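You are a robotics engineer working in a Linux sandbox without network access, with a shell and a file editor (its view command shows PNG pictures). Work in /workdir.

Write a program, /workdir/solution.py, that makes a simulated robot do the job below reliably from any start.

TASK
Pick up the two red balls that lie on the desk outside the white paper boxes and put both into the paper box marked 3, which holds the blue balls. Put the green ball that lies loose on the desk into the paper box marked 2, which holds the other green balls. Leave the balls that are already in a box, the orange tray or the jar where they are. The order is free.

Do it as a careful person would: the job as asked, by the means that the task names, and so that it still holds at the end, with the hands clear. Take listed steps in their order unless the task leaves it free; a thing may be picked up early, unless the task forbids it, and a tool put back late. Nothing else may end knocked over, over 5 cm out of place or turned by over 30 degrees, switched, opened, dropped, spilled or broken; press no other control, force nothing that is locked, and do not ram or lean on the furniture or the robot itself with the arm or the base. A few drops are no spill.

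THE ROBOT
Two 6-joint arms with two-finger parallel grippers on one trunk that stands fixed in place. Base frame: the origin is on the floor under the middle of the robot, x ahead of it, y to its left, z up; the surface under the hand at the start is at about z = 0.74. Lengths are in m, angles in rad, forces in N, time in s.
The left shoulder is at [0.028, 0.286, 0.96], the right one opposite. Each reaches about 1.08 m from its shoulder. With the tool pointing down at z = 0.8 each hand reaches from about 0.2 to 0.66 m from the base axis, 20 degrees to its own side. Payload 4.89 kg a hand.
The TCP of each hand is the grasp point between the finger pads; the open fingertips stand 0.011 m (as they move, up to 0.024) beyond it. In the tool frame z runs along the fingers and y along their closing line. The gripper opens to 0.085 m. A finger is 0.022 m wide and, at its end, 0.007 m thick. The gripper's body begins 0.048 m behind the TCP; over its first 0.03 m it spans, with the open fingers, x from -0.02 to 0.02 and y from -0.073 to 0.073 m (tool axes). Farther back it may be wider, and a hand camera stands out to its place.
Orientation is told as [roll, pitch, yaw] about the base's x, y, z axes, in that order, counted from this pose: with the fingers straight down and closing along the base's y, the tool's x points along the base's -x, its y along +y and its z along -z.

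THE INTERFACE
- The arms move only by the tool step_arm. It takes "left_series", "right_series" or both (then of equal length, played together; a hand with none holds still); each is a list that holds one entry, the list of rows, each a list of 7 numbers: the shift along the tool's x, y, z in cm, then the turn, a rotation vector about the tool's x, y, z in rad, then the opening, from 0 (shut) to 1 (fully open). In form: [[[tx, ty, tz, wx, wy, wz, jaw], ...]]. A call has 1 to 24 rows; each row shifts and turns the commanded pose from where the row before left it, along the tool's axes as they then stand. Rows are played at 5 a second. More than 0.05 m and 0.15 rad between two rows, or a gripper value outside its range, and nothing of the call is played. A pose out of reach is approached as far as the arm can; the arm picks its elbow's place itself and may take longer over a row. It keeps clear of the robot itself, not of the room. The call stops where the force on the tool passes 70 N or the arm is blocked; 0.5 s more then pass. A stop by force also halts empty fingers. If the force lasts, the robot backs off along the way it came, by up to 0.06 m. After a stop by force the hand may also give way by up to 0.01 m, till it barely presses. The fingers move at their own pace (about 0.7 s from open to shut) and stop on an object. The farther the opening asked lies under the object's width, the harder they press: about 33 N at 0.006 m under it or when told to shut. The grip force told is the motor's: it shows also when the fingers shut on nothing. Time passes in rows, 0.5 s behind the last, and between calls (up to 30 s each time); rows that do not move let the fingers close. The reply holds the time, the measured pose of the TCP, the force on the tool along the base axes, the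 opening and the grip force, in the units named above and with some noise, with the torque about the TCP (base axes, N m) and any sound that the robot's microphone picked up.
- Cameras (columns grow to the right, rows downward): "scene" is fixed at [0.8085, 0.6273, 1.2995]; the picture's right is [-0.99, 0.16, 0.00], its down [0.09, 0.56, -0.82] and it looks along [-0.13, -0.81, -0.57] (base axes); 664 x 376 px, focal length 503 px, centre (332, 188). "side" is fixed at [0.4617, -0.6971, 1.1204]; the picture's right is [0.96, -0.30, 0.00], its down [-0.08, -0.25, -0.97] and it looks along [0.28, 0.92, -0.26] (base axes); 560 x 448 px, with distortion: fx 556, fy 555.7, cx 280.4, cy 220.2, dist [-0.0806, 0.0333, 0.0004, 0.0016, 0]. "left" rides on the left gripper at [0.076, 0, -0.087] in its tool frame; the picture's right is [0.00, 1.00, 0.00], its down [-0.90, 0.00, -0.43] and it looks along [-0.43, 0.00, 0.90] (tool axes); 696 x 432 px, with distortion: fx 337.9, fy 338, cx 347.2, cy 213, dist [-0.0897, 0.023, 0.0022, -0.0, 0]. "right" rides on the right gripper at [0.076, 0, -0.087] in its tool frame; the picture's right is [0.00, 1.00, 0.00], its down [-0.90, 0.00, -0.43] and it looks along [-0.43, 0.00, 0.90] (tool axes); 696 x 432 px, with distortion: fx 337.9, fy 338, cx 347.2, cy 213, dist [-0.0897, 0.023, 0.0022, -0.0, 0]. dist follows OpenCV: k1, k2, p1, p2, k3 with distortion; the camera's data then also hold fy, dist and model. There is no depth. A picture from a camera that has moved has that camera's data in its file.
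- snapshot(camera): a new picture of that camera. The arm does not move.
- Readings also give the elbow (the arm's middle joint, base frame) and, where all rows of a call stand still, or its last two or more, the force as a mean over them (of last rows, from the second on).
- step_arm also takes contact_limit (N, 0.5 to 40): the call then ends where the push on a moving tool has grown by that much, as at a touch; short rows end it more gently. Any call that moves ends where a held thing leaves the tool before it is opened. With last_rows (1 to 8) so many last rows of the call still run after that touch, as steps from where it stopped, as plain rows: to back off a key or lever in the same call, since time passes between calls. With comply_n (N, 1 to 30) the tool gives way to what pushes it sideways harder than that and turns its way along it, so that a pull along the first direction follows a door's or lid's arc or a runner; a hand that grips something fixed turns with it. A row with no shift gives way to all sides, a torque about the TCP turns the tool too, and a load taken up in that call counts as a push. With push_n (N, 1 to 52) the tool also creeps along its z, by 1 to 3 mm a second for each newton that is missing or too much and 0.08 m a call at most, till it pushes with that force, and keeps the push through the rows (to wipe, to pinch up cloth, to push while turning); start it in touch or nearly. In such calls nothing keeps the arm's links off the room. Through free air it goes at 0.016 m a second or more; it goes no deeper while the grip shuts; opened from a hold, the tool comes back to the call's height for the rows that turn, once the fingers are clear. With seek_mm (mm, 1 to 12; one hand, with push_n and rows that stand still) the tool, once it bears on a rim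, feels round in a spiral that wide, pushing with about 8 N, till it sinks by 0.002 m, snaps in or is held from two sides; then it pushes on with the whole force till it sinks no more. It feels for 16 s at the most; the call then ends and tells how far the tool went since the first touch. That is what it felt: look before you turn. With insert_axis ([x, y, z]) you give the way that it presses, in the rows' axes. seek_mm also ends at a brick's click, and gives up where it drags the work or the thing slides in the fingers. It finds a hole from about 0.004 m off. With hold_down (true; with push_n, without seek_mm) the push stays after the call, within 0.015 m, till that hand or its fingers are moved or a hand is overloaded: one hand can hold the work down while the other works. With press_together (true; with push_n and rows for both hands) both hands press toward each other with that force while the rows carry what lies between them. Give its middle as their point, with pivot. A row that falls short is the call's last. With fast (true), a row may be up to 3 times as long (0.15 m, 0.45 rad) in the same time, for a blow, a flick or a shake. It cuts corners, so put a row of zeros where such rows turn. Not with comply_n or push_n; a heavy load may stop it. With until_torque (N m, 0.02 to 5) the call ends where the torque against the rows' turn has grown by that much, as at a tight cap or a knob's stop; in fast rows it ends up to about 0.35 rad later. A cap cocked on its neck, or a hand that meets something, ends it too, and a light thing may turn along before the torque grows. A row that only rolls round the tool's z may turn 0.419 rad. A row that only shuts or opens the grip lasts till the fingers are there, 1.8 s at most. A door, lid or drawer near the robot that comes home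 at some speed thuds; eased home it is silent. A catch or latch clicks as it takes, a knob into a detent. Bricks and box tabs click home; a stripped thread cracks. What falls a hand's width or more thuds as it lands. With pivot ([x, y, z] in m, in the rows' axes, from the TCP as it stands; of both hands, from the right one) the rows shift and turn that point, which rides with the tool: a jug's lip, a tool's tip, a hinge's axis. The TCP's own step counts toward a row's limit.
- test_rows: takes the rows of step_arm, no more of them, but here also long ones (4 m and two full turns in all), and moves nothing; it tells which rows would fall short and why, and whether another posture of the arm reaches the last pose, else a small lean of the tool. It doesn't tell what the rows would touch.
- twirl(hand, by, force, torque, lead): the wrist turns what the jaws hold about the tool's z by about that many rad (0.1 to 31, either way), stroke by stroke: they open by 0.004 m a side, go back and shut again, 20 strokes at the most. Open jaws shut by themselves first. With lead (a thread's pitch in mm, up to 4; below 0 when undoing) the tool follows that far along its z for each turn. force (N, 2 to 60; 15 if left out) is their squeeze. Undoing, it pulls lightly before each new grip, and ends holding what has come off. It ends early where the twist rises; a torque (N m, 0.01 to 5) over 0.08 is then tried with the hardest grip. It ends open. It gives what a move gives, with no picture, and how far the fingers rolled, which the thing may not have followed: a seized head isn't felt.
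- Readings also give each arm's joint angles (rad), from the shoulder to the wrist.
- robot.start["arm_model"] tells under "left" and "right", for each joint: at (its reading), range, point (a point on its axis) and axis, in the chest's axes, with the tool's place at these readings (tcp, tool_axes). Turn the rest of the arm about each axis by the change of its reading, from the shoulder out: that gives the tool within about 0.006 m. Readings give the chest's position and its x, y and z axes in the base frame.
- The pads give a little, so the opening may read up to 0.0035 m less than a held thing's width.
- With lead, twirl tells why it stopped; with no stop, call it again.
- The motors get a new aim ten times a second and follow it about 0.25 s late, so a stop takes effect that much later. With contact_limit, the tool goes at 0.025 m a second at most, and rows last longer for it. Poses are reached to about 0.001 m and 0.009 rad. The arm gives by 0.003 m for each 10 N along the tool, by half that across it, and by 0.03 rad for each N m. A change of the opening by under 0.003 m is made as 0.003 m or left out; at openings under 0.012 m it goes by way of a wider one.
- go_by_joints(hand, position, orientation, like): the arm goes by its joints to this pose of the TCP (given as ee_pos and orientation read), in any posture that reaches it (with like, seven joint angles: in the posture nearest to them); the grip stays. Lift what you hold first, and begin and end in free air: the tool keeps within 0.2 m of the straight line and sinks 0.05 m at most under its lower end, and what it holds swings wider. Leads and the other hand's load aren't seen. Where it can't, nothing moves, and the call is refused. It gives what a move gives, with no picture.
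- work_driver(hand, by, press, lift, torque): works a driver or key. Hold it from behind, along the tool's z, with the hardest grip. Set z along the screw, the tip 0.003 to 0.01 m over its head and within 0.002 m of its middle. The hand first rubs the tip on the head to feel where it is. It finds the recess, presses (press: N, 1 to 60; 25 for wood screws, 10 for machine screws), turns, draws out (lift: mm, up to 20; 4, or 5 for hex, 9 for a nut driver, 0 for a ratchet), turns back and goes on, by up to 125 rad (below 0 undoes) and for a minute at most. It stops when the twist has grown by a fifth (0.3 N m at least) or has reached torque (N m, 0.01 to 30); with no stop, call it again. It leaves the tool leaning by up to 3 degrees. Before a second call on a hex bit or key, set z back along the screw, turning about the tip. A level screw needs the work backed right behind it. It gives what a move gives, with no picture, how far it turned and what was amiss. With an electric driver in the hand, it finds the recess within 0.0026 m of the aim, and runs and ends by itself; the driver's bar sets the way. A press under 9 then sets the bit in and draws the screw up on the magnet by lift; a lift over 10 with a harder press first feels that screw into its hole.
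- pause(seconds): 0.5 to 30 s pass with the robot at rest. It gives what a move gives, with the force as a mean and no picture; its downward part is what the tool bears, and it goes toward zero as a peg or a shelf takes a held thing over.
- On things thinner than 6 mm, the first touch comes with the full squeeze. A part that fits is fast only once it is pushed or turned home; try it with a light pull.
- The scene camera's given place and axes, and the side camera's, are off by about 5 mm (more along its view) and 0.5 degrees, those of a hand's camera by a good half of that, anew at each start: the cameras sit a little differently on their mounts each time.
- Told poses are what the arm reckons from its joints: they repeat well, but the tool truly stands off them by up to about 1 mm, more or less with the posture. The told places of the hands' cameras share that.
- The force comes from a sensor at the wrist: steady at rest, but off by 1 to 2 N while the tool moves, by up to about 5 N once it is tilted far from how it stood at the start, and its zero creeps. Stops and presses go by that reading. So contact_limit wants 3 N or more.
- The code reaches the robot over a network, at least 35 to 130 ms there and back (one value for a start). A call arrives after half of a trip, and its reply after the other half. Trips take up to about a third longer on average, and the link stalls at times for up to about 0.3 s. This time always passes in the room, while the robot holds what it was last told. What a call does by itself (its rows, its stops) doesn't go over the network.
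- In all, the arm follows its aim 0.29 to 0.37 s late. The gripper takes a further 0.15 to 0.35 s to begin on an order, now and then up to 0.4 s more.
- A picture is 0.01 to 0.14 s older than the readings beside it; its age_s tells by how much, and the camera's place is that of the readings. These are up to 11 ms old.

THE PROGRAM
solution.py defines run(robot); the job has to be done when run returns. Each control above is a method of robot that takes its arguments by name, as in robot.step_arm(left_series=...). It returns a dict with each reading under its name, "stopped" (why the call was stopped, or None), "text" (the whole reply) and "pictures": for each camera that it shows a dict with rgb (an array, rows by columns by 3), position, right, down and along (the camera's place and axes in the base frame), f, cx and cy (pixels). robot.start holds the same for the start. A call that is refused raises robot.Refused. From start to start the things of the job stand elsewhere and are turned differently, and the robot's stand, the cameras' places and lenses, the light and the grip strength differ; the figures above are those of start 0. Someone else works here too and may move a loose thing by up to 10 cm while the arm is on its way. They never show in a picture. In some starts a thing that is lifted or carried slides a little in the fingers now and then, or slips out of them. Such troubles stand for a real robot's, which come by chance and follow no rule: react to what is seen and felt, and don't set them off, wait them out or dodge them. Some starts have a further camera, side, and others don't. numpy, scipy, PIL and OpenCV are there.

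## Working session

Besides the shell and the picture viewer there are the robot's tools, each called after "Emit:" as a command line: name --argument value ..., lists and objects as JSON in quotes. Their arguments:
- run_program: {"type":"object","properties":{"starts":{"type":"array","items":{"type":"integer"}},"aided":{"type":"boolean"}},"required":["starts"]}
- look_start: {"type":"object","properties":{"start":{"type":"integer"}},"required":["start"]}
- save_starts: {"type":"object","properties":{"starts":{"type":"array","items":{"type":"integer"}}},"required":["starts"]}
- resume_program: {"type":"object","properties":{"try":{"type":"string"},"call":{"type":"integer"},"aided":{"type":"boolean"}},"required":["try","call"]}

Start 0 reads:
clock: 0.0
left_ee_pos: [0.5347, 0.1688, 1.013]
left_orientation: [-0.002, 0.0, 0.0]
left_wrist_force: [0.0, 0.0, 0.0]
left_moment: [0.0, 0.0, 0.0]
left_opening: 0.0851
left_grip_force: 0.0
left_joint angles: [0.234, 0.115, 0.0, 1.785, 1.901, 1.569, 0.234]
left_elbow: [0.106, 0.402, 1.3821]
right_ee_pos: [0.5951, -0.2537, 1.0773]
right_orientation: [0.0, 0.0, -0.002]
right_wrist_force: [0.0, 0.0, 0.0]
right_moment: [0.0, 0.0, 0.0]
right_opening: 0.0851
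right_grip_force: 0.0
right_joint angles: [0.059, 0.134, 0.0, 1.595, 1.73, 1.571, 0.061]
right_elbow: [0.1159, -0.4099, 1.381]
chest position: [0.0002, -0.0001, 0.96]
chest axes: [[1.0, -0.0002, 0.0], [0.0002, 1.0, 0.0], [0.0, 0.0, 1.0]]
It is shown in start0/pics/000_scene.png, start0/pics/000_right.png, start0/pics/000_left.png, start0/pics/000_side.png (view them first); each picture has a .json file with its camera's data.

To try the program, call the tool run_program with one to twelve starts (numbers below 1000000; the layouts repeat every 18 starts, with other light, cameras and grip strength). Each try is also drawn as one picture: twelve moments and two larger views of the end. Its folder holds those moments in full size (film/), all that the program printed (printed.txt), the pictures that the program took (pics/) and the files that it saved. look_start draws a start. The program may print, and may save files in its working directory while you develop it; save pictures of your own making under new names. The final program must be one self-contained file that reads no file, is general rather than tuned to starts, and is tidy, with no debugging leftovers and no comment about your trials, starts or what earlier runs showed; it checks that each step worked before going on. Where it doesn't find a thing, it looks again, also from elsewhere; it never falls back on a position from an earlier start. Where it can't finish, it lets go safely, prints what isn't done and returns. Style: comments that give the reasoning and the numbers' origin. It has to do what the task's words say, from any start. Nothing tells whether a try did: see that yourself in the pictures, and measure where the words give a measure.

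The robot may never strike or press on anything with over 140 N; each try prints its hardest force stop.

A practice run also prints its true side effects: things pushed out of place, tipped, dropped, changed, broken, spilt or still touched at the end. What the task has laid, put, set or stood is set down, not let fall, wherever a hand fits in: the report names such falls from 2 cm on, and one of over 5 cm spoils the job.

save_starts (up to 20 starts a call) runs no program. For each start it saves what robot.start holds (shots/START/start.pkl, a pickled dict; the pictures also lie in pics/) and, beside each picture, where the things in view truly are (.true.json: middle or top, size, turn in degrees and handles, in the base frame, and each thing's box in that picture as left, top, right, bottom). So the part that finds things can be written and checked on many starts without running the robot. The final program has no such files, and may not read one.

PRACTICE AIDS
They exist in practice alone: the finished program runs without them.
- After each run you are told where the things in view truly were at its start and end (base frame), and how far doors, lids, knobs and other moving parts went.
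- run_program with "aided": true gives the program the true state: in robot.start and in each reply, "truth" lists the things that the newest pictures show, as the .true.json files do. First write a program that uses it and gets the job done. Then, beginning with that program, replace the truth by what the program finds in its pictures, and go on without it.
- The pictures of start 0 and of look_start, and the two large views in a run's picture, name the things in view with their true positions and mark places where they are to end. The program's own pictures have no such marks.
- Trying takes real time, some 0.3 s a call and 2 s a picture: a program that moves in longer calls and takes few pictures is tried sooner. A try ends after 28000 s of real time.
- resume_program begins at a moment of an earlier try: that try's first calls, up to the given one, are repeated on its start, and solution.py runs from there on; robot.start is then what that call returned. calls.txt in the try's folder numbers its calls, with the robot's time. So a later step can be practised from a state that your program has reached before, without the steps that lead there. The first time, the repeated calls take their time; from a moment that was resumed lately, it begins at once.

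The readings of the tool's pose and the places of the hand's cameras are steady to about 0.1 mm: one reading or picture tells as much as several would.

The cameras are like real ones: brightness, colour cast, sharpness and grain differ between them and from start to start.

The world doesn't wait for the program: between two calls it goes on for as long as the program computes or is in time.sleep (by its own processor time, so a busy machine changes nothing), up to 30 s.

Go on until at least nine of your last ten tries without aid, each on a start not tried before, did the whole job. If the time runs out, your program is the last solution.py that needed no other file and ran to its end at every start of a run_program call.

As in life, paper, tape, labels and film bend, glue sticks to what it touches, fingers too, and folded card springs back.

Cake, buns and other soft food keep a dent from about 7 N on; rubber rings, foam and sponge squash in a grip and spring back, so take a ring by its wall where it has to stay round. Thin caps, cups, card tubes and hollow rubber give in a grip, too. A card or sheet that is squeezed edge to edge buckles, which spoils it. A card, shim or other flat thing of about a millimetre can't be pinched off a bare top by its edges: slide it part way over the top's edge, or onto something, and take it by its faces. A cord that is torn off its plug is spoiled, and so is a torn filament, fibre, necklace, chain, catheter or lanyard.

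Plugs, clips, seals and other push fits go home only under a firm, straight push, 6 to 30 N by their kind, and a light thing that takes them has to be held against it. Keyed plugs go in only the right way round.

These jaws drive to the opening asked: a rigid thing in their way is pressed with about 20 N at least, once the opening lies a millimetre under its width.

```bash
cd /workdir; ls -laR . | head -50; cat start0/pics/*.json; nproc; python3 -c "import cv2, scipy, numpy; print(cv2.__version__, scipy.__version__, numpy.__version__)"; python3 --version
```

```text
.:
total 16
drwxr-xr-x  4 agent agent 4096 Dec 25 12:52 .
drwxr-xr-x 22 root  root  4096 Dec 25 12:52 ..
drwxr-xr-x  2 agent agent 4096 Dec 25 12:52 pics
drwxr-xr-x  3 agent agent 4096 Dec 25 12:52 start0

./pics:
total 8
drwxr-xr-x 2 agent agent 4096 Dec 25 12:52 .
drwxr-xr-x 4 agent agent 4096 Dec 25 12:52 ..

./start0:
total 12
drwxr-xr-x 3 agent agent 4096 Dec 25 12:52 .
drwxr-xr-x 4 agent agent 4096 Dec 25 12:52 ..
drwxr-xr-x 2 agent agent 4096 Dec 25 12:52 pics

./start0/pics:
total 1568
drwxr-xr-x 2 agent agent   4096 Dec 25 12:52 .
drwxr-xr-x 3 agent agent   4096 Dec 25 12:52 ..
-rw-r--r-- 1 agent agent    269 Jan  1  1970 000_left.json
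-rw-r--r-- 1 agent agent 370314 Jan  1  1970 000_left.png
-rw-r--r-- 1 agent agent    269 Jan  1  1970 000_right.json
-rw-r--r-- 1 agent agent 429472 Jan  1  1970 000_right.png
-rw-r--r-- 1 agent agent    197 Jan  1  1970 000_scene.json
-rw-r--r-- 1 agent agent 396583 Jan  1  1970 000_scene.png
-rw-r--r-- 1 agent agent    274 Jan  1  1970 000_side.json
-rw-r--r-- 1 agent agent 379716 Jan  1  1970 000_side.png
{"position": [0.4587, 0.169, 1.0993], "right": [0.0002, 1.0, -0.0027], "down": [0.9027, 0.001, 0.4301], "along": [0.4301, -0.0025, -0.9027], "f": 337.9, "cx": 347.2, "cy": 213.0, "fy": 338.0, "dist": [-0.0897, 0.023, 0.0022, -0.0, 0], "model": "radial", "age_s": 0.042}{"position": [0.5184, -0.2552, 1.1644], "right": [0.0017, 1.0, -0.0007], "down": [0.9029, -0.0013, 0.43], "along": [0.43, -0.0014, -0.9029], "f": 337.9, "cx": 347.2, "cy": 213.0, "fy": 338.0, "dist": [-0.0897, 0.023, 0.0022, -0.0, 0], "model": "radial", "age_s": 0.044}{"position": [0.8085, 0.6273, 1.2995], "right": [-0.9867, 0.1626, 0.0], "down": [0.0922, 0.5594, -0.8238], "along": [-0.134, -0.8128, -0.5669], "f": 503.2, "cx": 332.0, "cy": 188.0, "age_s": 0.107}{"position": [0.4617, -0.6971, 1.1204], "right": [0.9555, -0.2951, 0.0], "down": [-0.0767, -0.2482, -0.9657], "along": [0.285, 0.9227, -0.2597], "f": 556.0, "cx": 280.4, "cy": 220.2, "fy": 555.7, "dist": [-0.0806, 0.0333, 0.0004, 0.0016, 0], "model": "radial", "age_s": 0.1}2
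4.12.0 1.16.1 2.3.5
Python 3.13.15
```

View /workdir/start0/pics/000_scene.png

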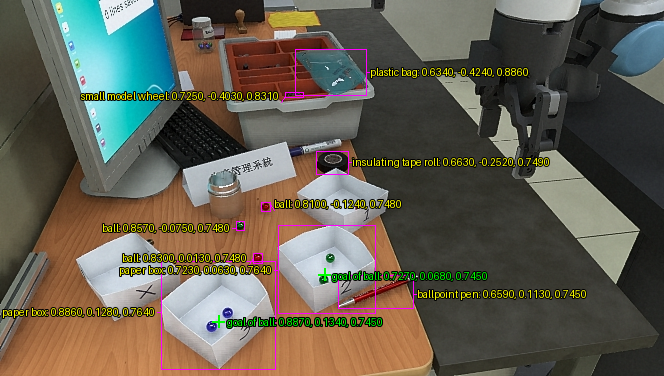

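View /workdir/start0/pics/000_right.png

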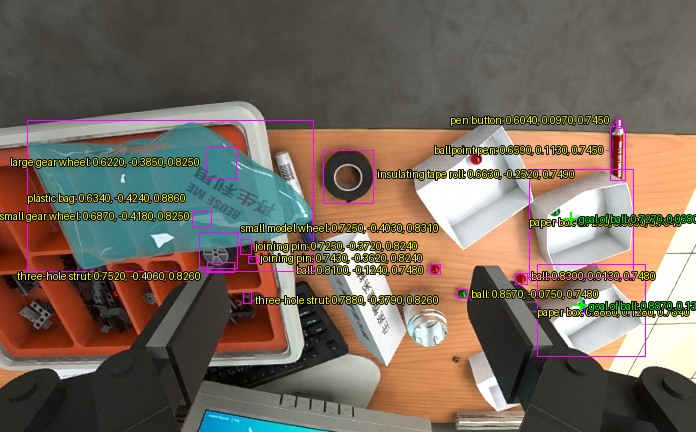

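View /workdir/start0/pics/000_left.png

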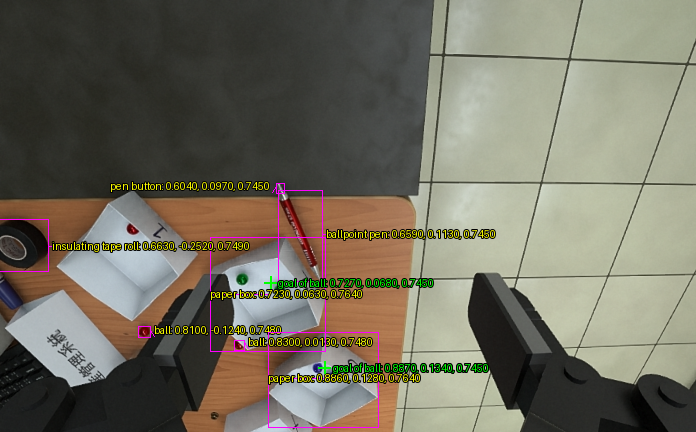

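View /workdir/start0/pics/000_side.png

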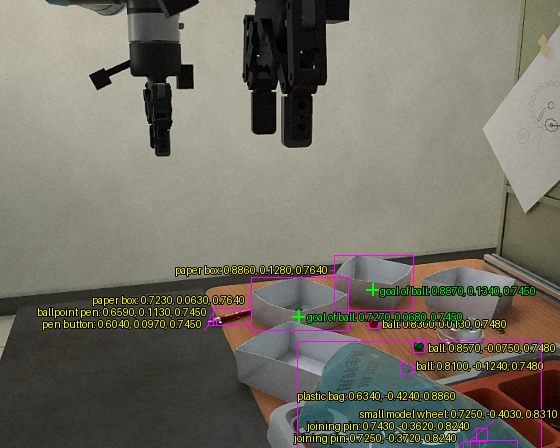

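Emit:
save_starts --starts '[0,1,2,3,4,5,6,7,8,9,10,11,12,13,14,15,16,17]'

```text
shots/0: start.pkl, pics/000_scene.true.json, pics/000_right.true.json, pics/000_left.true.json, pics/000_side.true.json
shots/1: start.pkl, pics/000_scene.true.json, pics/000_right.true.json, pics/000_left.true.json, pics/000_side.true.json
shots/2: start.pkl, pics/000_scene.true.json, pics/000_right.true.json, pics/000_left.true.json, pics/000_side.true.json
shots/3: start.pkl, pics/000_scene.true.json, pics/000_right.true.json, pics/000_left.true.json, pics/000_side.true.json
shots/4: start.pkl, pics/000_scene.true.json, pics/000_right.true.json, pics/000_left.true.json, pics/000_side.true.json
shots/5: start.pkl, pics/000_scene.true.json, pics/000_right.true.json, pics/000_left.true.json, pics/000_side.true.json
shots/6: start.pkl, pics/000_scene.true.json, pics/000_right.true.json, pics/000_left.true.json, pics/000_side.true.json
shots/7: start.pkl, pics/000_scene.true.json, pics/000_right.true.json, pics/000_left.true.json, pics/000_side.true.json
shots/8: start.pkl, pics/000_scene.true.json, pics/000_right.true.json, pics/000_left.true.json, pics/000_side.true.json
shots/9: start.pkl, pics/000_scene.true.json, pics/000_right.true.json, pics/000_left.true.json, pics/000_side.true.json
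shots/10: start.pkl, pics/000_scene.true.json, pics/000_right.true.json, pics/000_left.true.json, pics/000_side.true.json
shots/11: start.pkl, pics/000_scene.true.json, pics/000_right.true.json, pics/000_left.true.json, pics/000_side.true.json
shots/12: start.pkl, pics/000_scene.true.json, pics/000_right.true.json, pics/000_left.true.json, pics/000_side.true.json
shots/13: start.pkl, pics/000_scene.true.json, pics/000_right.true.json, pics/000_left.true.json, pics/000_side.true.json
shots/14: start.pkl, pics/000_scene.true.json, pics/000_right.true.json, pics/000_left.true.json, pics/000_side.true.json
shots/15: start.pkl, pics/000_scene.true.json, pics/000_right.true.json, pics/000_left.true.json, pics/000_side.true.json
shots/16: start.pkl, pics/000_scene.true.json, pics/000_right.true.json, pics/000_left.true.json, pics/000_side.true.json
shots/17: start.pkl, pics/000_scene.true.json, pics/000_right.true.json, pics/000_left.true.json, pics/000_side.true.json
```

```bash
cd /workdir; ls -R shots/0 shots/1; cat shots/0/pics/000_scene.true.json; echo; cat shots/0/pics/000_right.true.json; python3 -c "
import pickle
d=pickle.load(open('shots/0/start.pkl','rb'))
for k,v in d.items():
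    if k=='pictures':
        for c,p in v.items(): print(c,{a:(b if a!='rgb' else b.shape) for a,b in p.items()})
    else: print(k,':',v)
"
```

```text
shots/0:
pics
start.pkl

shots/0/pics:
000_left.json
000_left.png
000_left.true.json
000_right.json
000_right.png
000_right.true.json
000_scene.json
000_scene.png
000_scene.true.json
000_side.json
000_side.png
000_side.true.json

shots/1:
pics
start.pkl

shots/1/pics:
000_left.json
000_left.png
000_left.true.json
000_right.json
000_right.png
000_right.true.json
000_scene.json
000_scene.png
000_scene.true.json
000_side.json
000_side.png
000_side.true.json
{"time_s": 0.0, "things": [{"name": "ball", "centre": [0.81, -0.124, 0.748], "size": [0.015, 0.015, 0.015], "yaw": -84.0, "tilt": 0, "foot_top_z": [0.74, 0.755], "box": [261, 202, 270, 211]}, {"name": "paper box", "centre": [0.886, 0.128, 0.764], "size": [0.121, 0.116, 0.048], "yaw": -135.0, "tilt": 0, "foot_top_z": [0.74, 0.788], "box": [161, 261, 275, 369]}, {"name": "ball", "centre": [0.83, 0.013, 0.748], "size": [0.015, 0.015, 0.015], "yaw": 112.0, "tilt": 0, "foot_top_z": [0.74, 0.755], "box": [253, 253, 262, 263]}, {"name": "ball", "centre": [0.857, -0.075, 0.748], "size": [0.015, 0.015, 0.015], "yaw": -92.0, "tilt": 0, "foot_top_z": [0.74, 0.755], "box": [236, 221, 244, 230]}, {"name": "paper box", "centre": [0.723, 0.063, 0.764], "size": [0.117, 0.118, 0.048], "yaw": -155.0, "tilt": 0, "foot_top_z": [0.74, 0.788], "box": [278, 225, 375, 313]}, {"name": "plastic bag", "centre": [0.634, -0.424, 0.886], "corners": [[0.714, -0.525, 0.89], [0.657, -0.281, 0.888], [0.611, -0.319, 0.886], [0.582, -0.539, 0.883]], "top_z": 0.913, "box": [295, 49, 366, 95]}, {"name": "large gear wheel", "centre": [0.622, -0.385, 0.825], "size": [0.03, 0.03, 0.006], "yaw": -90.0, "tilt":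 0, "foot_top_z": [0.822, 0.828]}, {"name": "pen button", "centre": [0.604, 0.097, 0.745], "handles": [[0.588, 0.091, 0.745]], "moves": "slides", "axis": [0.95, 0.31, 0.0], "now": -0.0, "shut_open": [0.0, 0.006]}, {"name": "ballpoint pen", "centre": [0.659, 0.113, 0.745], "size": [0.013, 0.01, 0.127], "yaw": 108.0, "tilt": 90, "foot_top_z": [0.738, 0.751], "box": [338, 275, 413, 308]}, {"name": "joining pin", "centre": [0.725, -0.372, 0.824], "size": [0.018, 0.005, 0.006], "yaw": 24.0, "tilt": 150, "foot_top_z": [0.821, 0.828]}, {"name": "joining pin", "centre": [0.743, -0.362, 0.824], "size": [0.018, 0.005, 0.006], "yaw": 70.0, "tilt": 30, "foot_top_z": [0.821, 0.828]}, {"name": "small gear wheel", "centre": [0.687, -0.418, 0.825], "size": [0.018, 0.018, 0.006], "yaw": -90.0, "tilt": 0, "foot_top_z": [0.822, 0.828]}, {"name": "small model wheel", "centre": [0.725, -0.403, 0.831], "size": [0.041, 0.04, 0.018], "yaw": -90.0, "tilt": 0, "foot_top_z": [0.822, 0.84], "box": [285, 92, 303, 97]}, {"name": "three-hole strut", "centre": [0.752, -0.406, 0.826], "size": [0.03, 0.008, 0.008], "yaw": -86.0, "tilt": 0, "foot_top_z": [0.822, 0.83]}, {"name": "insulating tape roll", "centre": [0.663, -0.252, 0.749], "size": [0.063, 0.063, 0.019], "yaw": -90.0, "tilt": 0, "foot_top_z": [0.74, 0.759], "box": [316, 151, 348, 174]}, {"name": "three-hole strut", "centre": [0.788, -0.379, 0.826], "size": [0.03, 0.008, 0.008], "yaw": -8.0, "tilt": 0, "foot_top_z": [0.822, 0.83]}]}
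{"time_s": 0.0, "things": [{"name": "ball", "centre": [0.81, -0.124, 0.748], "size": [0.015, 0.015, 0.015], "yaw": -84.0, "tilt": 0, "foot_top_z": [0.74, 0.755], "box": [430, 264, 440, 274]}, {"name": "paper box", "centre": [0.886, 0.128, 0.764], "size": [0.121, 0.116, 0.048], "yaw": -135.0, "tilt": 0, "foot_top_z": [0.74, 0.788], "box": [537, 264, 645, 356]}, {"name": "ball", "centre": [0.83, 0.013, 0.748], "size": [0.015, 0.015, 0.015], "yaw": 112.0, "tilt": 0, "foot_top_z": [0.74, 0.755], "box": [515, 273, 527, 284]}, {"name": "ball", "centre": [0.857, -0.075, 0.748], "size": [0.015, 0.015, 0.015], "yaw": -92.0, "tilt": 0, "foot_top_z": [0.74, 0.755], "box": [457, 289, 467, 298]}, {"name": "paper box", "centre": [0.723, 0.063, 0.764], "size": [0.117, 0.118, 0.048], "yaw": -155.0, "tilt": 0, "foot_top_z": [0.74, 0.788], "box": [529, 169, 633, 277]}, {"name": "plastic bag", "centre": [0.634, -0.424, 0.886], "corners": [[0.714, -0.525, 0.89], [0.657, -0.281, 0.888], [0.611, -0.319, 0.886], [0.582, -0.539, 0.883]], "top_z": 0.913, "box": [27, 120, 313, 271]}, {"name": "large gear wheel", "centre": [0.622, -0.385, 0.825], "size": [0.03, 0.03, 0.006], "yaw": -90.0, "tilt": 0, "foot_top_z": [0.822, 0.828], "box": [206, 147, 236, 178]}, {"name": "pen button", "centre": [0.604, 0.097, 0.745], "handles": [[0.588, 0.091, 0.745]], "moves": "slides", "axis": [0.95, 0.31, 0.0], "now": -0.0, "shut_open": [0.0, 0.006], "box": [616, 119, 621, 128]}, {"name": "ballpoint pen", "centre": [0.659, 0.113, 0.745], "size": [0.013, 0.01, 0.127], "yaw": 108.0, "tilt": 90, "foot_top_z": [0.738, 0.751], "box": [610, 126, 625, 180]}, {"name": "joining pin", "centre": [0.725, -0.372, 0.824], "size": [0.018, 0.005, 0.006], "yaw": 24.0, "tilt": 150, "foot_top_z": [0.821, 0.828], "box": [240, 239, 251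, 254]}, {"name": "joining pin", "centre": [0.743, -0.362, 0.824], "size": [0.018, 0.005, 0.006], "yaw": 70.0, "tilt": 30, "foot_top_z": [0.821, 0.828], "box": [248, 256, 256, 263]}, {"name": "small gear wheel", "centre": [0.687, -0.418, 0.825], "size": [0.018, 0.018, 0.006], "yaw": -90.0, "tilt": 0, "foot_top_z": [0.822, 0.828], "box": [192, 211, 211, 227]}, {"name": "small model wheel", "centre": [0.725, -0.403, 0.831], "size": [0.041, 0.04, 0.018], "yaw": -90.0, "tilt": 0, "foot_top_z": [0.822, 0.84], "box": [199, 232, 237, 268]}, {"name": "three-hole strut", "centre": [0.752, -0.406, 0.826], "size": [0.03, 0.008, 0.008], "yaw": -86.0, "tilt": 0, "foot_top_z": [0.822, 0.83], "box": [207, 262, 234, 272]}, {"name": "insulating tape roll", "centre": [0.663, -0.252, 0.749], "size": [0.063, 0.063, 0.019], "yaw": -90.0, "tilt": 0, "foot_top_z": [0.74, 0.759], "box": [323, 150, 373, 203]}, {"name": "three-hole strut", "centre": [0.788, -0.379, 0.826], "size": [0.03, 0.008, 0.008], "yaw": -8.0, "tilt": 0, "foot_top_z": [0.822, 0.83], "box": [243, 292, 251, 303]}]}stopped : None
text : clock: 0.0
left_ee_pos: [0.5347, 0.1688, 1.013]
left_orientation: [-0.002, 0.0, 0.0]
left_wrist_force: [0.0, 0.0, 0.0]
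left_moment: [0.0, 0.0, 0.0]
left_opening: 0.0851
left_grip_force: 0.0
left_joint angles: [0.234, 0.115, 0.0, 1.785, 1.901, 1.569, 0.234]
left_elbow: [0.106, 0.402, 1.3821]
right_ee_pos: [0.5951, -0.2537, 1.0773]
right_orientation: [0.0, 0.0, -0.002]
right_wrist_force: [0.0, 0.0, 0.0]
right_moment: [0.0, 0.0, 0.0]
right_opening: 0.0851
right_grip_force: 0.0
right_joint angles: [0.059, 0.134, 0.0, 1.595, 1.73, 1.571, 0.061]
right_elbow: [0.1159, -0.4099, 1.381]
chest position: [0.0002, -0.0001, 0.96]
chest axes: [[1.0, -0.0002, 0.0], [0.0002, 1.0, 0.0], [0.0, 0.0, 1.0]]
clock : 0.0
left_ee_pos : [0.5347, 0.1688, 1.013]
left_orientation : [-0.002, 0.0, 0.0]
left_wrist_force : [0.0, 0.0, 0.0]
left_moment : [0.0, 0.0, 0.0]
left_opening : 0.0851
left_grip_force : 0.0
left_joint angles : [0.234, 0.115, 0.0, 1.785, 1.901, 1.569, 0.234]
left_elbow : [0.106, 0.402, 1.3821]
right_ee_pos : [0.5951, -0.2537, 1.0773]
right_orientation : [0.0, 0.0, -0.002]
right_wrist_force : [0.0, 0.0, 0.0]
right_moment : [0.0, 0.0, 0.0]
right_opening : 0.0851
right_grip_force : 0.0
right_joint angles : [0.059, 0.134, 0.0, 1.595, 1.73, 1.571, 0.061]
right_elbow : [0.1159, -0.4099, 1.381]
chest position : [0.0002, -0.0001, 0.96]
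chest axes : [[1.0, -0.0002, 0.0], [0.0002, 1.0, 0.0], [0.0, 0.0, 1.0]]
scene {'position': array([0.8085, 0.6273, 1.2995]), 'right': array([-0.9867,  0.1626,  0.    ]), 'down': array([ 0.0922,  0.5594, -0.8238]), 'along': array([-0.134 , -0.8128, -0.5669]), 'f': 503.2, 'cx': 332.0, 'cy': 188.0, 'age_s': 0.107, 'rgb': (376, 664, 3)}
right {'position': array([ 0.5184, -0.2552,  1.1644]), 'right': array([ 1.7e-03,  1.0e+00, -7.0e-04]), 'down': array([ 0.9029, -0.0013,  0.43  ]), 'along': array([ 0.43  , -0.0014, -0.9029]), 'f': 337.9, 'cx': 347.2, 'cy': 213.0, 'fy': 338.0, 'dist': array([-0.0897,  0.023 ,  0.0022, -0.    ,  0.    ]), 'model': 'radial', 'age_s': 0.044, 'rgb': (432, 696, 3)}
left {'position': array([0.4587, 0.169 , 1.0993]), 'right': array([ 2.0e-04,  1.0e+00, -2.7e-03]), 'down': array([0.9027, 0.001 , 0.4301]), 'along': array([ 0.4301, -0.0025, -0.9027]), 'f': 337.9, 'cx': 347.2, 'cy': 213.0, 'fy': 338.0, 'dist': array([-0.0897,  0.023 ,  0.0022, -0.    ,  0.    ]), 'model': 'radial', 'age_s': 0.042, 'rgb': (432, 696, 3)}
side {'position': array([ 0.4617, -0.6971,  1.1204]), 'right': array([ 0.9555, -0.2951,  0.    ]), 'down': array([-0.0767, -0.2482, -0.9657]), 'along': array([ 0.285 ,  0.9227, -0.2597]), 'f': 556.0, 'cx': 280.4, 'cy': 220.2, 'fy': 555.7, 'dist': array([-0.0806,  0.0333,  0.0004,  0.0016,  0.    ]), 'model': 'radial', 'age_s': 0.1, 'rgb': (448, 560, 3)}
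arm_model : {'left': {'at': [0.23387, 0.11537, 0.0, 1.78547, 1.90154, 1.56905, 0.2344], 'range': [[-2.96706, 2.96706], [-1.65806, 1.95477], [0.0, 0.0], [0.03491, 2.86234], [-1.15192, 4.76475], [-2.96706, 2.96706], [-3.05433, 3.05433]], 'point': [[0.06, 0.42, 0.0], [0.028, 0.2858, 0.0], [0.028, 0.2858, 0.0], [0.106, 0.4018, 0.4222], [0.4667, 0.3159, 0.2951], [0.4373, 0.1924, 0.2951], [0.5346, 0.169, 0.1952]], 'axis': [[0.0, 0.0, -1.0], [0.2317, 0.9728, 0.0], [0.0, 0.0, 0.0], [0.2317, 0.9728, 0.0], [-0.2317, -0.9728, 0.0], [0.9728, -0.2317, 0.0006], [-0.0001, 0.0019, 1.0]], 'slides': [False, False, False, False, False, False, False], 'tcp': [0.5346, 0.1688, 0.0531], 'tool_axes': [[-1.0, -0.0006, -0.0001], [-0.0006, 1.0, -0.0019], [0.0001, -0.0019, -1.0]]}, 'right': {'at': [0.05986, 0.13387, 0.0, 1.59488, 1.7291, 1.57062, 0.06074], 'range': [[-2.96706, 2.96706], [-1.65806, 1.95477], [0.0, 0.0], [0.03491, 2.86234], [-1.15192, 4.76475], [-2.96706, 2.96706], [-3.05433, 3.05433]], 'point': [[0.06, -0.42, 0.0], [0.0518, -0.2822, 0.0], [0.0518, -0.2822, 0.0], [0.1162, -0.4096, 0.4212], [0.5027, -0.3865, 0.3595], [0.4951, -0.2597, 0.3595], [0.5949, -0.2537, 0.2596]], 'axis': [[0.0, 0.0, 1.0], [-0.0598, 0.9982, 0.0], [0.0, 0.0, 0.0], [-0.0598, 0.9982, 0.0], [0.0598, -0.9982, 0.0], [-0.9982, -0.0598, -0.0003], [0.0003, 0.0002, -1.0]], 'slides': [False, False, False, False, False, False, False], 'tcp': [0.595, -0.2537, 0.1175], 'tool_axes': [[-1.0, 0.0008, -0.0003], [0.0008, 1.0, 0.0002], [0.0003, 0.0002, -1.0]]}}
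```

```bash
cd /workdir; mkdir -p dev; cat > dev/mont.py <<'E'
import pickle,cv2,numpy as np,sys,json
def load(s): return pickle.load(open(f'/workdir/shots/{s}/start.pkl','rb'))
for cam in ['scene','right','left']:
  for g in range(2):
    ims=[]
    for s in range(g*9,g*9+9):
        im=load(s)['pictures'][cam]['rgb'][:,:,::-1].copy()
        im=cv2.resize(im,(664,376 if cam=='scene' else 412))
        cv2.putText(im,str(s),(5,25),0,0.9,(0,255,255),2)
        ims.append(im)
    cv2.imwrite(f'dev/m_{cam}{g}.png',np.vstack([np.hstack(ims[i*3:i*3+3]) for i in range(3)]))
for s in range(18):
    d=load(s)
    th={}
    for c in d['pictures']:
        for t in json.load(open(f'shots/{s}/pics/000_{c}.true.json'))['things']:
            if t['name'] in('ball','paper box'): th[tuple(t['centre'])]=t
    print(s,list(d['pictures']),d['left_ee_pos'],d['right_ee_pos'],d['chest position'],np.round(d['pictures']['scene']['position'],2),d['pictures']['scene']['f'],d['pictures']['scene']['rgb'].shape,d['pictures']['left']['f'],d['pictures']['left']['rgb'].shape)
    for k,t in sorted(th.items(),key=lambda x:x[1]['name']): print('    ',t['name'],k,t['size'],t['yaw'])
E
python3 dev/mont.py
```

```text
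0 ['scene', 'right', 'left', 'side'] [0.5347, 0.1688, 1.013] [0.5951, -0.2537, 1.0773] [0.0002, -0.0001, 0.96] [0.81 0.63 1.3 ] 503.2 (376, 664, 3) 337.9 (432, 696, 3)
     ball (0.81, -0.124, 0.748) [0.015, 0.015, 0.015] -84.0
     ball (0.83, 0.013, 0.748) [0.015, 0.015, 0.015] 112.0
     ball (0.857, -0.075, 0.748) [0.015, 0.015, 0.015] -92.0
     paper box (0.886, 0.128, 0.764) [0.121, 0.116, 0.048] -135.0
     paper box (0.723, 0.063, 0.764) [0.117, 0.118, 0.048] -155.0
1 ['scene', 'right', 'left', 'side'] [0.6336, 0.329, 1.0033] [0.6191, -0.2114, 1.0223] [0.0, -0.0, 0.9599] [0.9  0.52 1.5 ] 488.1 (376, 664, 3) 337.9 (432, 696, 3)
     ball (0.761, 0.172, 0.748) [0.015, 0.015, 0.015] -23.0
     ball (0.82, -0.089, 0.748) [0.015, 0.015, 0.015] 45.0
     ball (0.842, -0.013, 0.748) [0.015, 0.015, 0.015] 65.0
     ball (0.642, -0.09, 0.749) [0.015, 0.015, 0.015] -90.0
     paper box (0.886, 0.128, 0.764) [0.121, 0.116, 0.048] -135.0
     paper box (0.723, 0.063, 0.764) [0.117, 0.118, 0.048] -155.0
     paper box (0.674, -0.094, 0.763) [0.119, 0.123, 0.047] -145.0
2 ['scene', 'right', 'left', 'side'] [0.6194, 0.3033, 1.0523] [0.6442, -0.2892, 1.0326] [0.0, 0.0, 0.9599] [0.94 0.46 1.53] 453.2 (376, 664, 3) 337.9 (432, 696, 3)
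     ball (0.784, -0.089, 0.748) [0.015, 0.015, 0.015] 59.0
     ball (0.783, -0.054, 0.748) [0.015, 0.015, 0.015] -11.0
     ball (0.864, 0.018, 0.748) [0.015, 0.015, 0.015] -28.0
     paper box (0.886, 0.128, 0.764) [0.121, 0.116, 0.048] -135.0
     paper box (0.723, 0.063, 0.764) [0.117, 0.118, 0.048] -155.0
3 ['scene', 'right', 'left', 'side'] [0.6252, 0.3446, 1.0694] [0.535, -0.1664, 1.1053] [0.0002, 0.0002, 0.9598] [1.27 0.42 1.32] 483.5 (376, 664, 3) 337.9 (432, 696, 3)
     ball (0.832, -0.04, 0.748) [0.015, 0.015, 0.015] -90.0
     ball (0.743, -0.059, 0.748) [0.015, 0.015, 0.015] 19.0
     ball (0.812, 0.006, 0.748) [0.015, 0.015, 0.015] 154.0
     ball (0.592, -0.09, 0.749) [0.015, 0.015, 0.015] -90.0
     paper box (0.836, 0.128, 0.764) [0.121, 0.116, 0.048] -135.0
     paper box (0.673, 0.063, 0.764) [0.117, 0.118, 0.048] -155.0
     paper box (0.624, -0.094, 0.763) [0.119, 0.123, 0.047] -145.0
4 ['scene', 'right', 'left', 'side'] [0.5356, 0.1649, 1.0904] [0.5681, -0.3431, 1.0306] [-0.0, 0.0002, 0.9601] [0.96 0.51 1.34] 472.6 (376, 664, 3) 337.9 (432, 696, 3)
     ball (0.775, -0.152, 0.748) [0.015, 0.015, 0.015] -109.0
     ball (0.808, -0.129, 0.748) [0.015, 0.015, 0.015] 15.0
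     ball (0.79, -0.056, 0.748) [0.015, 0.015, 0.015] 27.0
     paper box (0.836, 0.078, 0.764) [0.121, 0.116, 0.048] -135.0
     paper box (0.673, 0.013, 0.764) [0.117, 0.118, 0.048] -155.0
5 ['scene', 'right', 'left', 'side'] [0.5978, 0.207, 1.086] [0.5433, -0.2413, 1.0609] [0.0001, -0.0001, 0.96] [1.04 0.41 1.47] 484.2 (376, 664, 3) 337.9 (432, 696, 3)
     ball (0.929, -0.118, 0.748) [0.015, 0.015, 0.015] 12.0
     ball (0.845, -0.104, 0.748) [0.015, 0.015, 0.015] 122.0
     ball (0.805, -0.053, 0.748) [0.015, 0.015, 0.015] -2.0
     ball (0.592, -0.14, 0.749) [0.015, 0.015, 0.015] -90.0
     paper box (0.836, 0.078, 0.764) [0.121, 0.116, 0.048] -135.0
     paper box (0.673, 0.013, 0.764) [0.117, 0.118, 0.048] -155.0
     paper box (0.624, -0.144, 0.763) [0.119, 0.123, 0.047] -145.0
6 ['scene', 'right', 'left', 'side'] [0.522, 0.2044, 1.0444] [0.6974, -0.3761, 1.0321] [0.0, -0.0, 0.96] [0.89 0.34 1.58] 502.8 (376, 664, 3) 337.9 (432, 696, 3)
     ball (0.942, 0.063, 0.748) [0.015, 0.015, 0.015] -88.0
     ball (0.867, -0.179, 0.748) [0.015, 0.015, 0.015] -135.0
     ball (0.737, -0.15, 0.748) [0.015, 0.015, 0.015] 72.0
     paper box (0.836, 0.028, 0.764) [0.121, 0.116, 0.048] -135.0
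     paper box (0.673, -0.037, 0.764) [0.117, 0.118, 0.048] -155.0
7 ['scene', 'right', 'left', 'side'] [0.611, 0.2887, 1.104] [0.648, -0.2139, 1.0041] [-0.0, 0.0, 0.96] [ 0.75 -0.41  1.56] 516.5 (376, 664, 3) 337.9 (432, 696, 3)
     ball (0.91, -0.074, 0.748) [0.015, 0.015, 0.015] 54.0
     ball (0.874, -0.07, 0.748) [0.015, 0.015, 0.015] -77.0
     ball (0.911, -0.013, 0.748) [0.015, 0.015, 0.015] -89.0
     ball (0.642, -0.09, 0.749) [0.015, 0.015, 0.015] -90.0
     paper box (0.886, 0.128, 0.764) [0.121, 0.116, 0.048] -135.0
     paper box (0.723, 0.063, 0.764) [0.117, 0.118, 0.048] -155.0
     paper box (0.674, -0.094, 0.763) [0.119, 0.123, 0.047] -145.0
8 ['scene', 'right', 'left', 'side'] [0.6872, 0.3026, 0.999] [0.654, -0.2549, 1.0837] [-0.0, -0.0, 0.96] [ 0.91 -0.45  1.49] 466.8 (376, 664, 3) 337.9 (432, 696, 3)
     ball (0.81, -0.059, 0.748) [0.015, 0.015, 0.015] 70.0
     ball (0.778, -0.173, 0.748) [0.015, 0.015, 0.015] -83.0
     ball (0.852, -0.103, 0.748) [0.015, 0.015, 0.015] 127.0
     paper box (0.836, 0.078, 0.764) [0.121, 0.116, 0.048] -135.0
     paper box (0.673, 0.013, 0.764) [0.117, 0.118, 0.048] -155.0
9 ['scene', 'right', 'left', 'side'] [0.6227, 0.3122, 1.0448] [0.5793, -0.2574, 1.0739] [0.0001, -0.0001, 0.9602] [0.84 0.79 1.14] 516.5 (376, 664, 3) 337.9 (432, 696, 3)
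     ball (0.97, -0.065, 0.748) [0.015, 0.015, 0.015] 91.0
     ball (0.854, -0.057, 0.748) [0.015, 0.015, 0.015] 138.0
     ball (0.886, -0.053, 0.748) [0.015, 0.015, 0.015] 6.0
     paper box (0.886, 0.128, 0.764) [0.121, 0.116, 0.048] -135.0
     paper box (0.723, 0.063, 0.764) [0.117, 0.118, 0.048] -155.0
10 ['scene', 'right', 'left', 'side'] [0.5076, 0.2375, 1.0788] [0.5363, -0.3103, 1.0783] [-0.0, 0.0001, 0.9598] [1.39 0.36 1.34] 488.1 (376, 664, 3) 337.9 (432, 696, 3)
     ball (0.84, -0.158, 0.748) [0.015, 0.015, 0.015] 97.0
     ball (0.963, -0.051, 0.748) [0.015, 0.015, 0.015] 27.0
     ball (0.869, -0.123, 0.748) [0.015, 0.015, 0.015] 24.0
     ball (0.692, -0.139, 0.749) [0.015, 0.015, 0.015] -90.0
     paper box (0.936, 0.079, 0.764) [0.121, 0.116, 0.048] -135.0
     paper box (0.773, 0.013, 0.764) [0.117, 0.118, 0.048] -155.0
     paper box (0.724, -0.144, 0.763) [0.119, 0.123, 0.047] -145.0
11 ['scene', 'right', 'left', 'side'] [0.5297, 0.1833, 1.0424] [0.6939, -0.3174, 1.0145] [0.0001, 0.0001, 0.9601] [1.23 0.36 1.45] 502.0 (376, 664, 3) 337.9 (432, 696, 3)
     ball (0.9, -0.027, 0.748) [0.015, 0.015, 0.015] 157.0
     ball (0.942, -0.119, 0.748) [0.015, 0.015, 0.015] -151.0
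     ball (0.935, -0.054, 0.748) [0.015, 0.015, 0.015] 139.0
     paper box (0.936, 0.078, 0.764) [0.121, 0.116, 0.048] -135.0
     paper box (0.773, 0.013, 0.764) [0.117, 0.118, 0.048] -155.0
12 ['scene', 'right', 'left', 'side'] [0.6271, 0.1728, 1.0205] [0.5417, -0.2522, 1.0823] [0.0001, 0.0002, 0.9601] [ 1.1  -0.75  1.7 ] 516.5 (376, 664, 3) 337.9 (432, 696, 3)
     ball (0.792, -0.178, 0.748) [0.015, 0.015, 0.015] 160.0
     ball (0.882, -0.09, 0.748) [0.015, 0.015, 0.015] -32.0
     ball (0.793, -0.118, 0.748) [0.015, 0.015, 0.015] 28.0
     ball (0.732, 0.031, 0.749) [0.015, 0.015, 0.015] -90.0
     ball (0.715, -0.016, 0.749) [0.015, 0.015, 0.015] -90.0
     ball (0.642, -0.14, 0.749) [0.015, 0.015, 0.015] -90.0
     paper box (0.886, 0.078, 0.764) [0.121, 0.116, 0.048] -135.0
     paper box (0.723, 0.013, 0.764) [0.117, 0.118, 0.048] -155.0
     paper box (0.674, -0.144, 0.763) [0.119, 0.123, 0.047] -145.0
13 ['scene', 'right', 'left', 'side'] [0.5085, 0.2357, 1.0958] [0.6406, -0.3059, 1.0824] [-0.0001, -0.0002, 0.96] [0.84 0.55 1.5 ] 516.5 (376, 664, 3) 337.9 (432, 696, 3)
     ball (0.8, -0.143, 0.748) [0.015, 0.015, 0.015] 115.0
     ball (0.842, -0.117, 0.748) [0.015, 0.015, 0.015] 75.0
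     ball (0.741, 0.119, 0.748) [0.015, 0.015, 0.015] 88.0
     paper box (0.886, 0.078, 0.764) [0.121, 0.116, 0.048] -135.0
     paper box (0.723, 0.013, 0.764) [0.117, 0.118, 0.048] -155.0
14 ['scene', 'right', 'left', 'side'] [0.6024, 0.2675, 1.0696] [0.5844, -0.2811, 1.0112] [-0.0, 0.0, 0.9599] [0.94 0.55 1.42] 516.5 (376, 664, 3) 337.9 (432, 696, 3)
     ball (0.869, -0.064, 0.748) [0.015, 0.015, 0.015] 174.0
     ball (0.946, -0.121, 0.748) [0.015, 0.015, 0.015] 169.0
     ball (0.834, -0.056, 0.748) [0.015, 0.015, 0.015] 3.0
     ball (0.642, -0.14, 0.749) [0.015, 0.015, 0.015] -90.0
     paper box (0.886, 0.078, 0.764) [0.121, 0.116, 0.048] -135.0
     paper box (0.723, 0.013, 0.764) [0.117, 0.118, 0.048] -155.0
     paper box (0.674, -0.144, 0.763) [0.119, 0.123, 0.047] -145.0
15 ['scene', 'right', 'left', 'side'] [0.5894, 0.2574, 1.0424] [0.6326, -0.3621, 1.1033] [-0.0001, -0.0001, 0.9599] [1.25 0.4  1.43] 445.3 (376, 664, 3) 337.9 (432, 696, 3)
     ball (0.968, -0.075, 0.748) [0.015, 0.015, 0.015] -67.0
     ball (0.89, -0.134, 0.748) [0.015, 0.015, 0.015] 4.0
     ball (0.951, -0.129, 0.748) [0.015, 0.015, 0.015] -135.0
     paper box (0.936, 0.078, 0.764) [0.121, 0.116, 0.048] -135.0
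     paper box (0.773, 0.013, 0.764) [0.117, 0.118, 0.048] -155.0
16 ['scene', 'right', 'left', 'side'] [0.5465, 0.1214, 1.0283] [0.6896, -0.3065, 1.0615] [-0.0001, -0.0001, 0.9601] [0.87 0.41 1.44] 516.5 (376, 664, 3) 337.9 (432, 696, 3)
     ball (0.81, -0.147, 0.748) [0.015, 0.015, 0.015] 7.0
     ball (0.808, -0.107, 0.748) [0.015, 0.015, 0.015] 9.0
     ball (0.736, -0.157, 0.748) [0.015, 0.015, 0.015] 63.0
     paper box (0.836, 0.028, 0.764) [0.121, 0.116, 0.048] -135.0
     paper box (0.673, -0.037, 0.764) [0.117, 0.118, 0.048] -155.0
17 ['scene', 'right', 'left', 'side'] [0.5423, 0.1432, 1.0499] [0.633, -0.3528, 1.042] [0.0001, 0.0, 0.96] [1.14 0.34 1.41] 448.5 (376, 664, 3) 337.9 (432, 696, 3)
     ball (0.836, -0.133, 0.748) [0.015, 0.015, 0.015] 94.0
     ball (0.781, -0.136, 0.748) [0.015, 0.015, 0.015] -24.0
     ball (0.872, -0.079, 0.748) [0.015, 0.015, 0.015] 56.0
     paper box (0.886, 0.079, 0.764) [0.121, 0.116, 0.048] -135.0
     paper box (0.723, 0.013, 0.764) [0.117, 0.118, 0.048] -155.0
```

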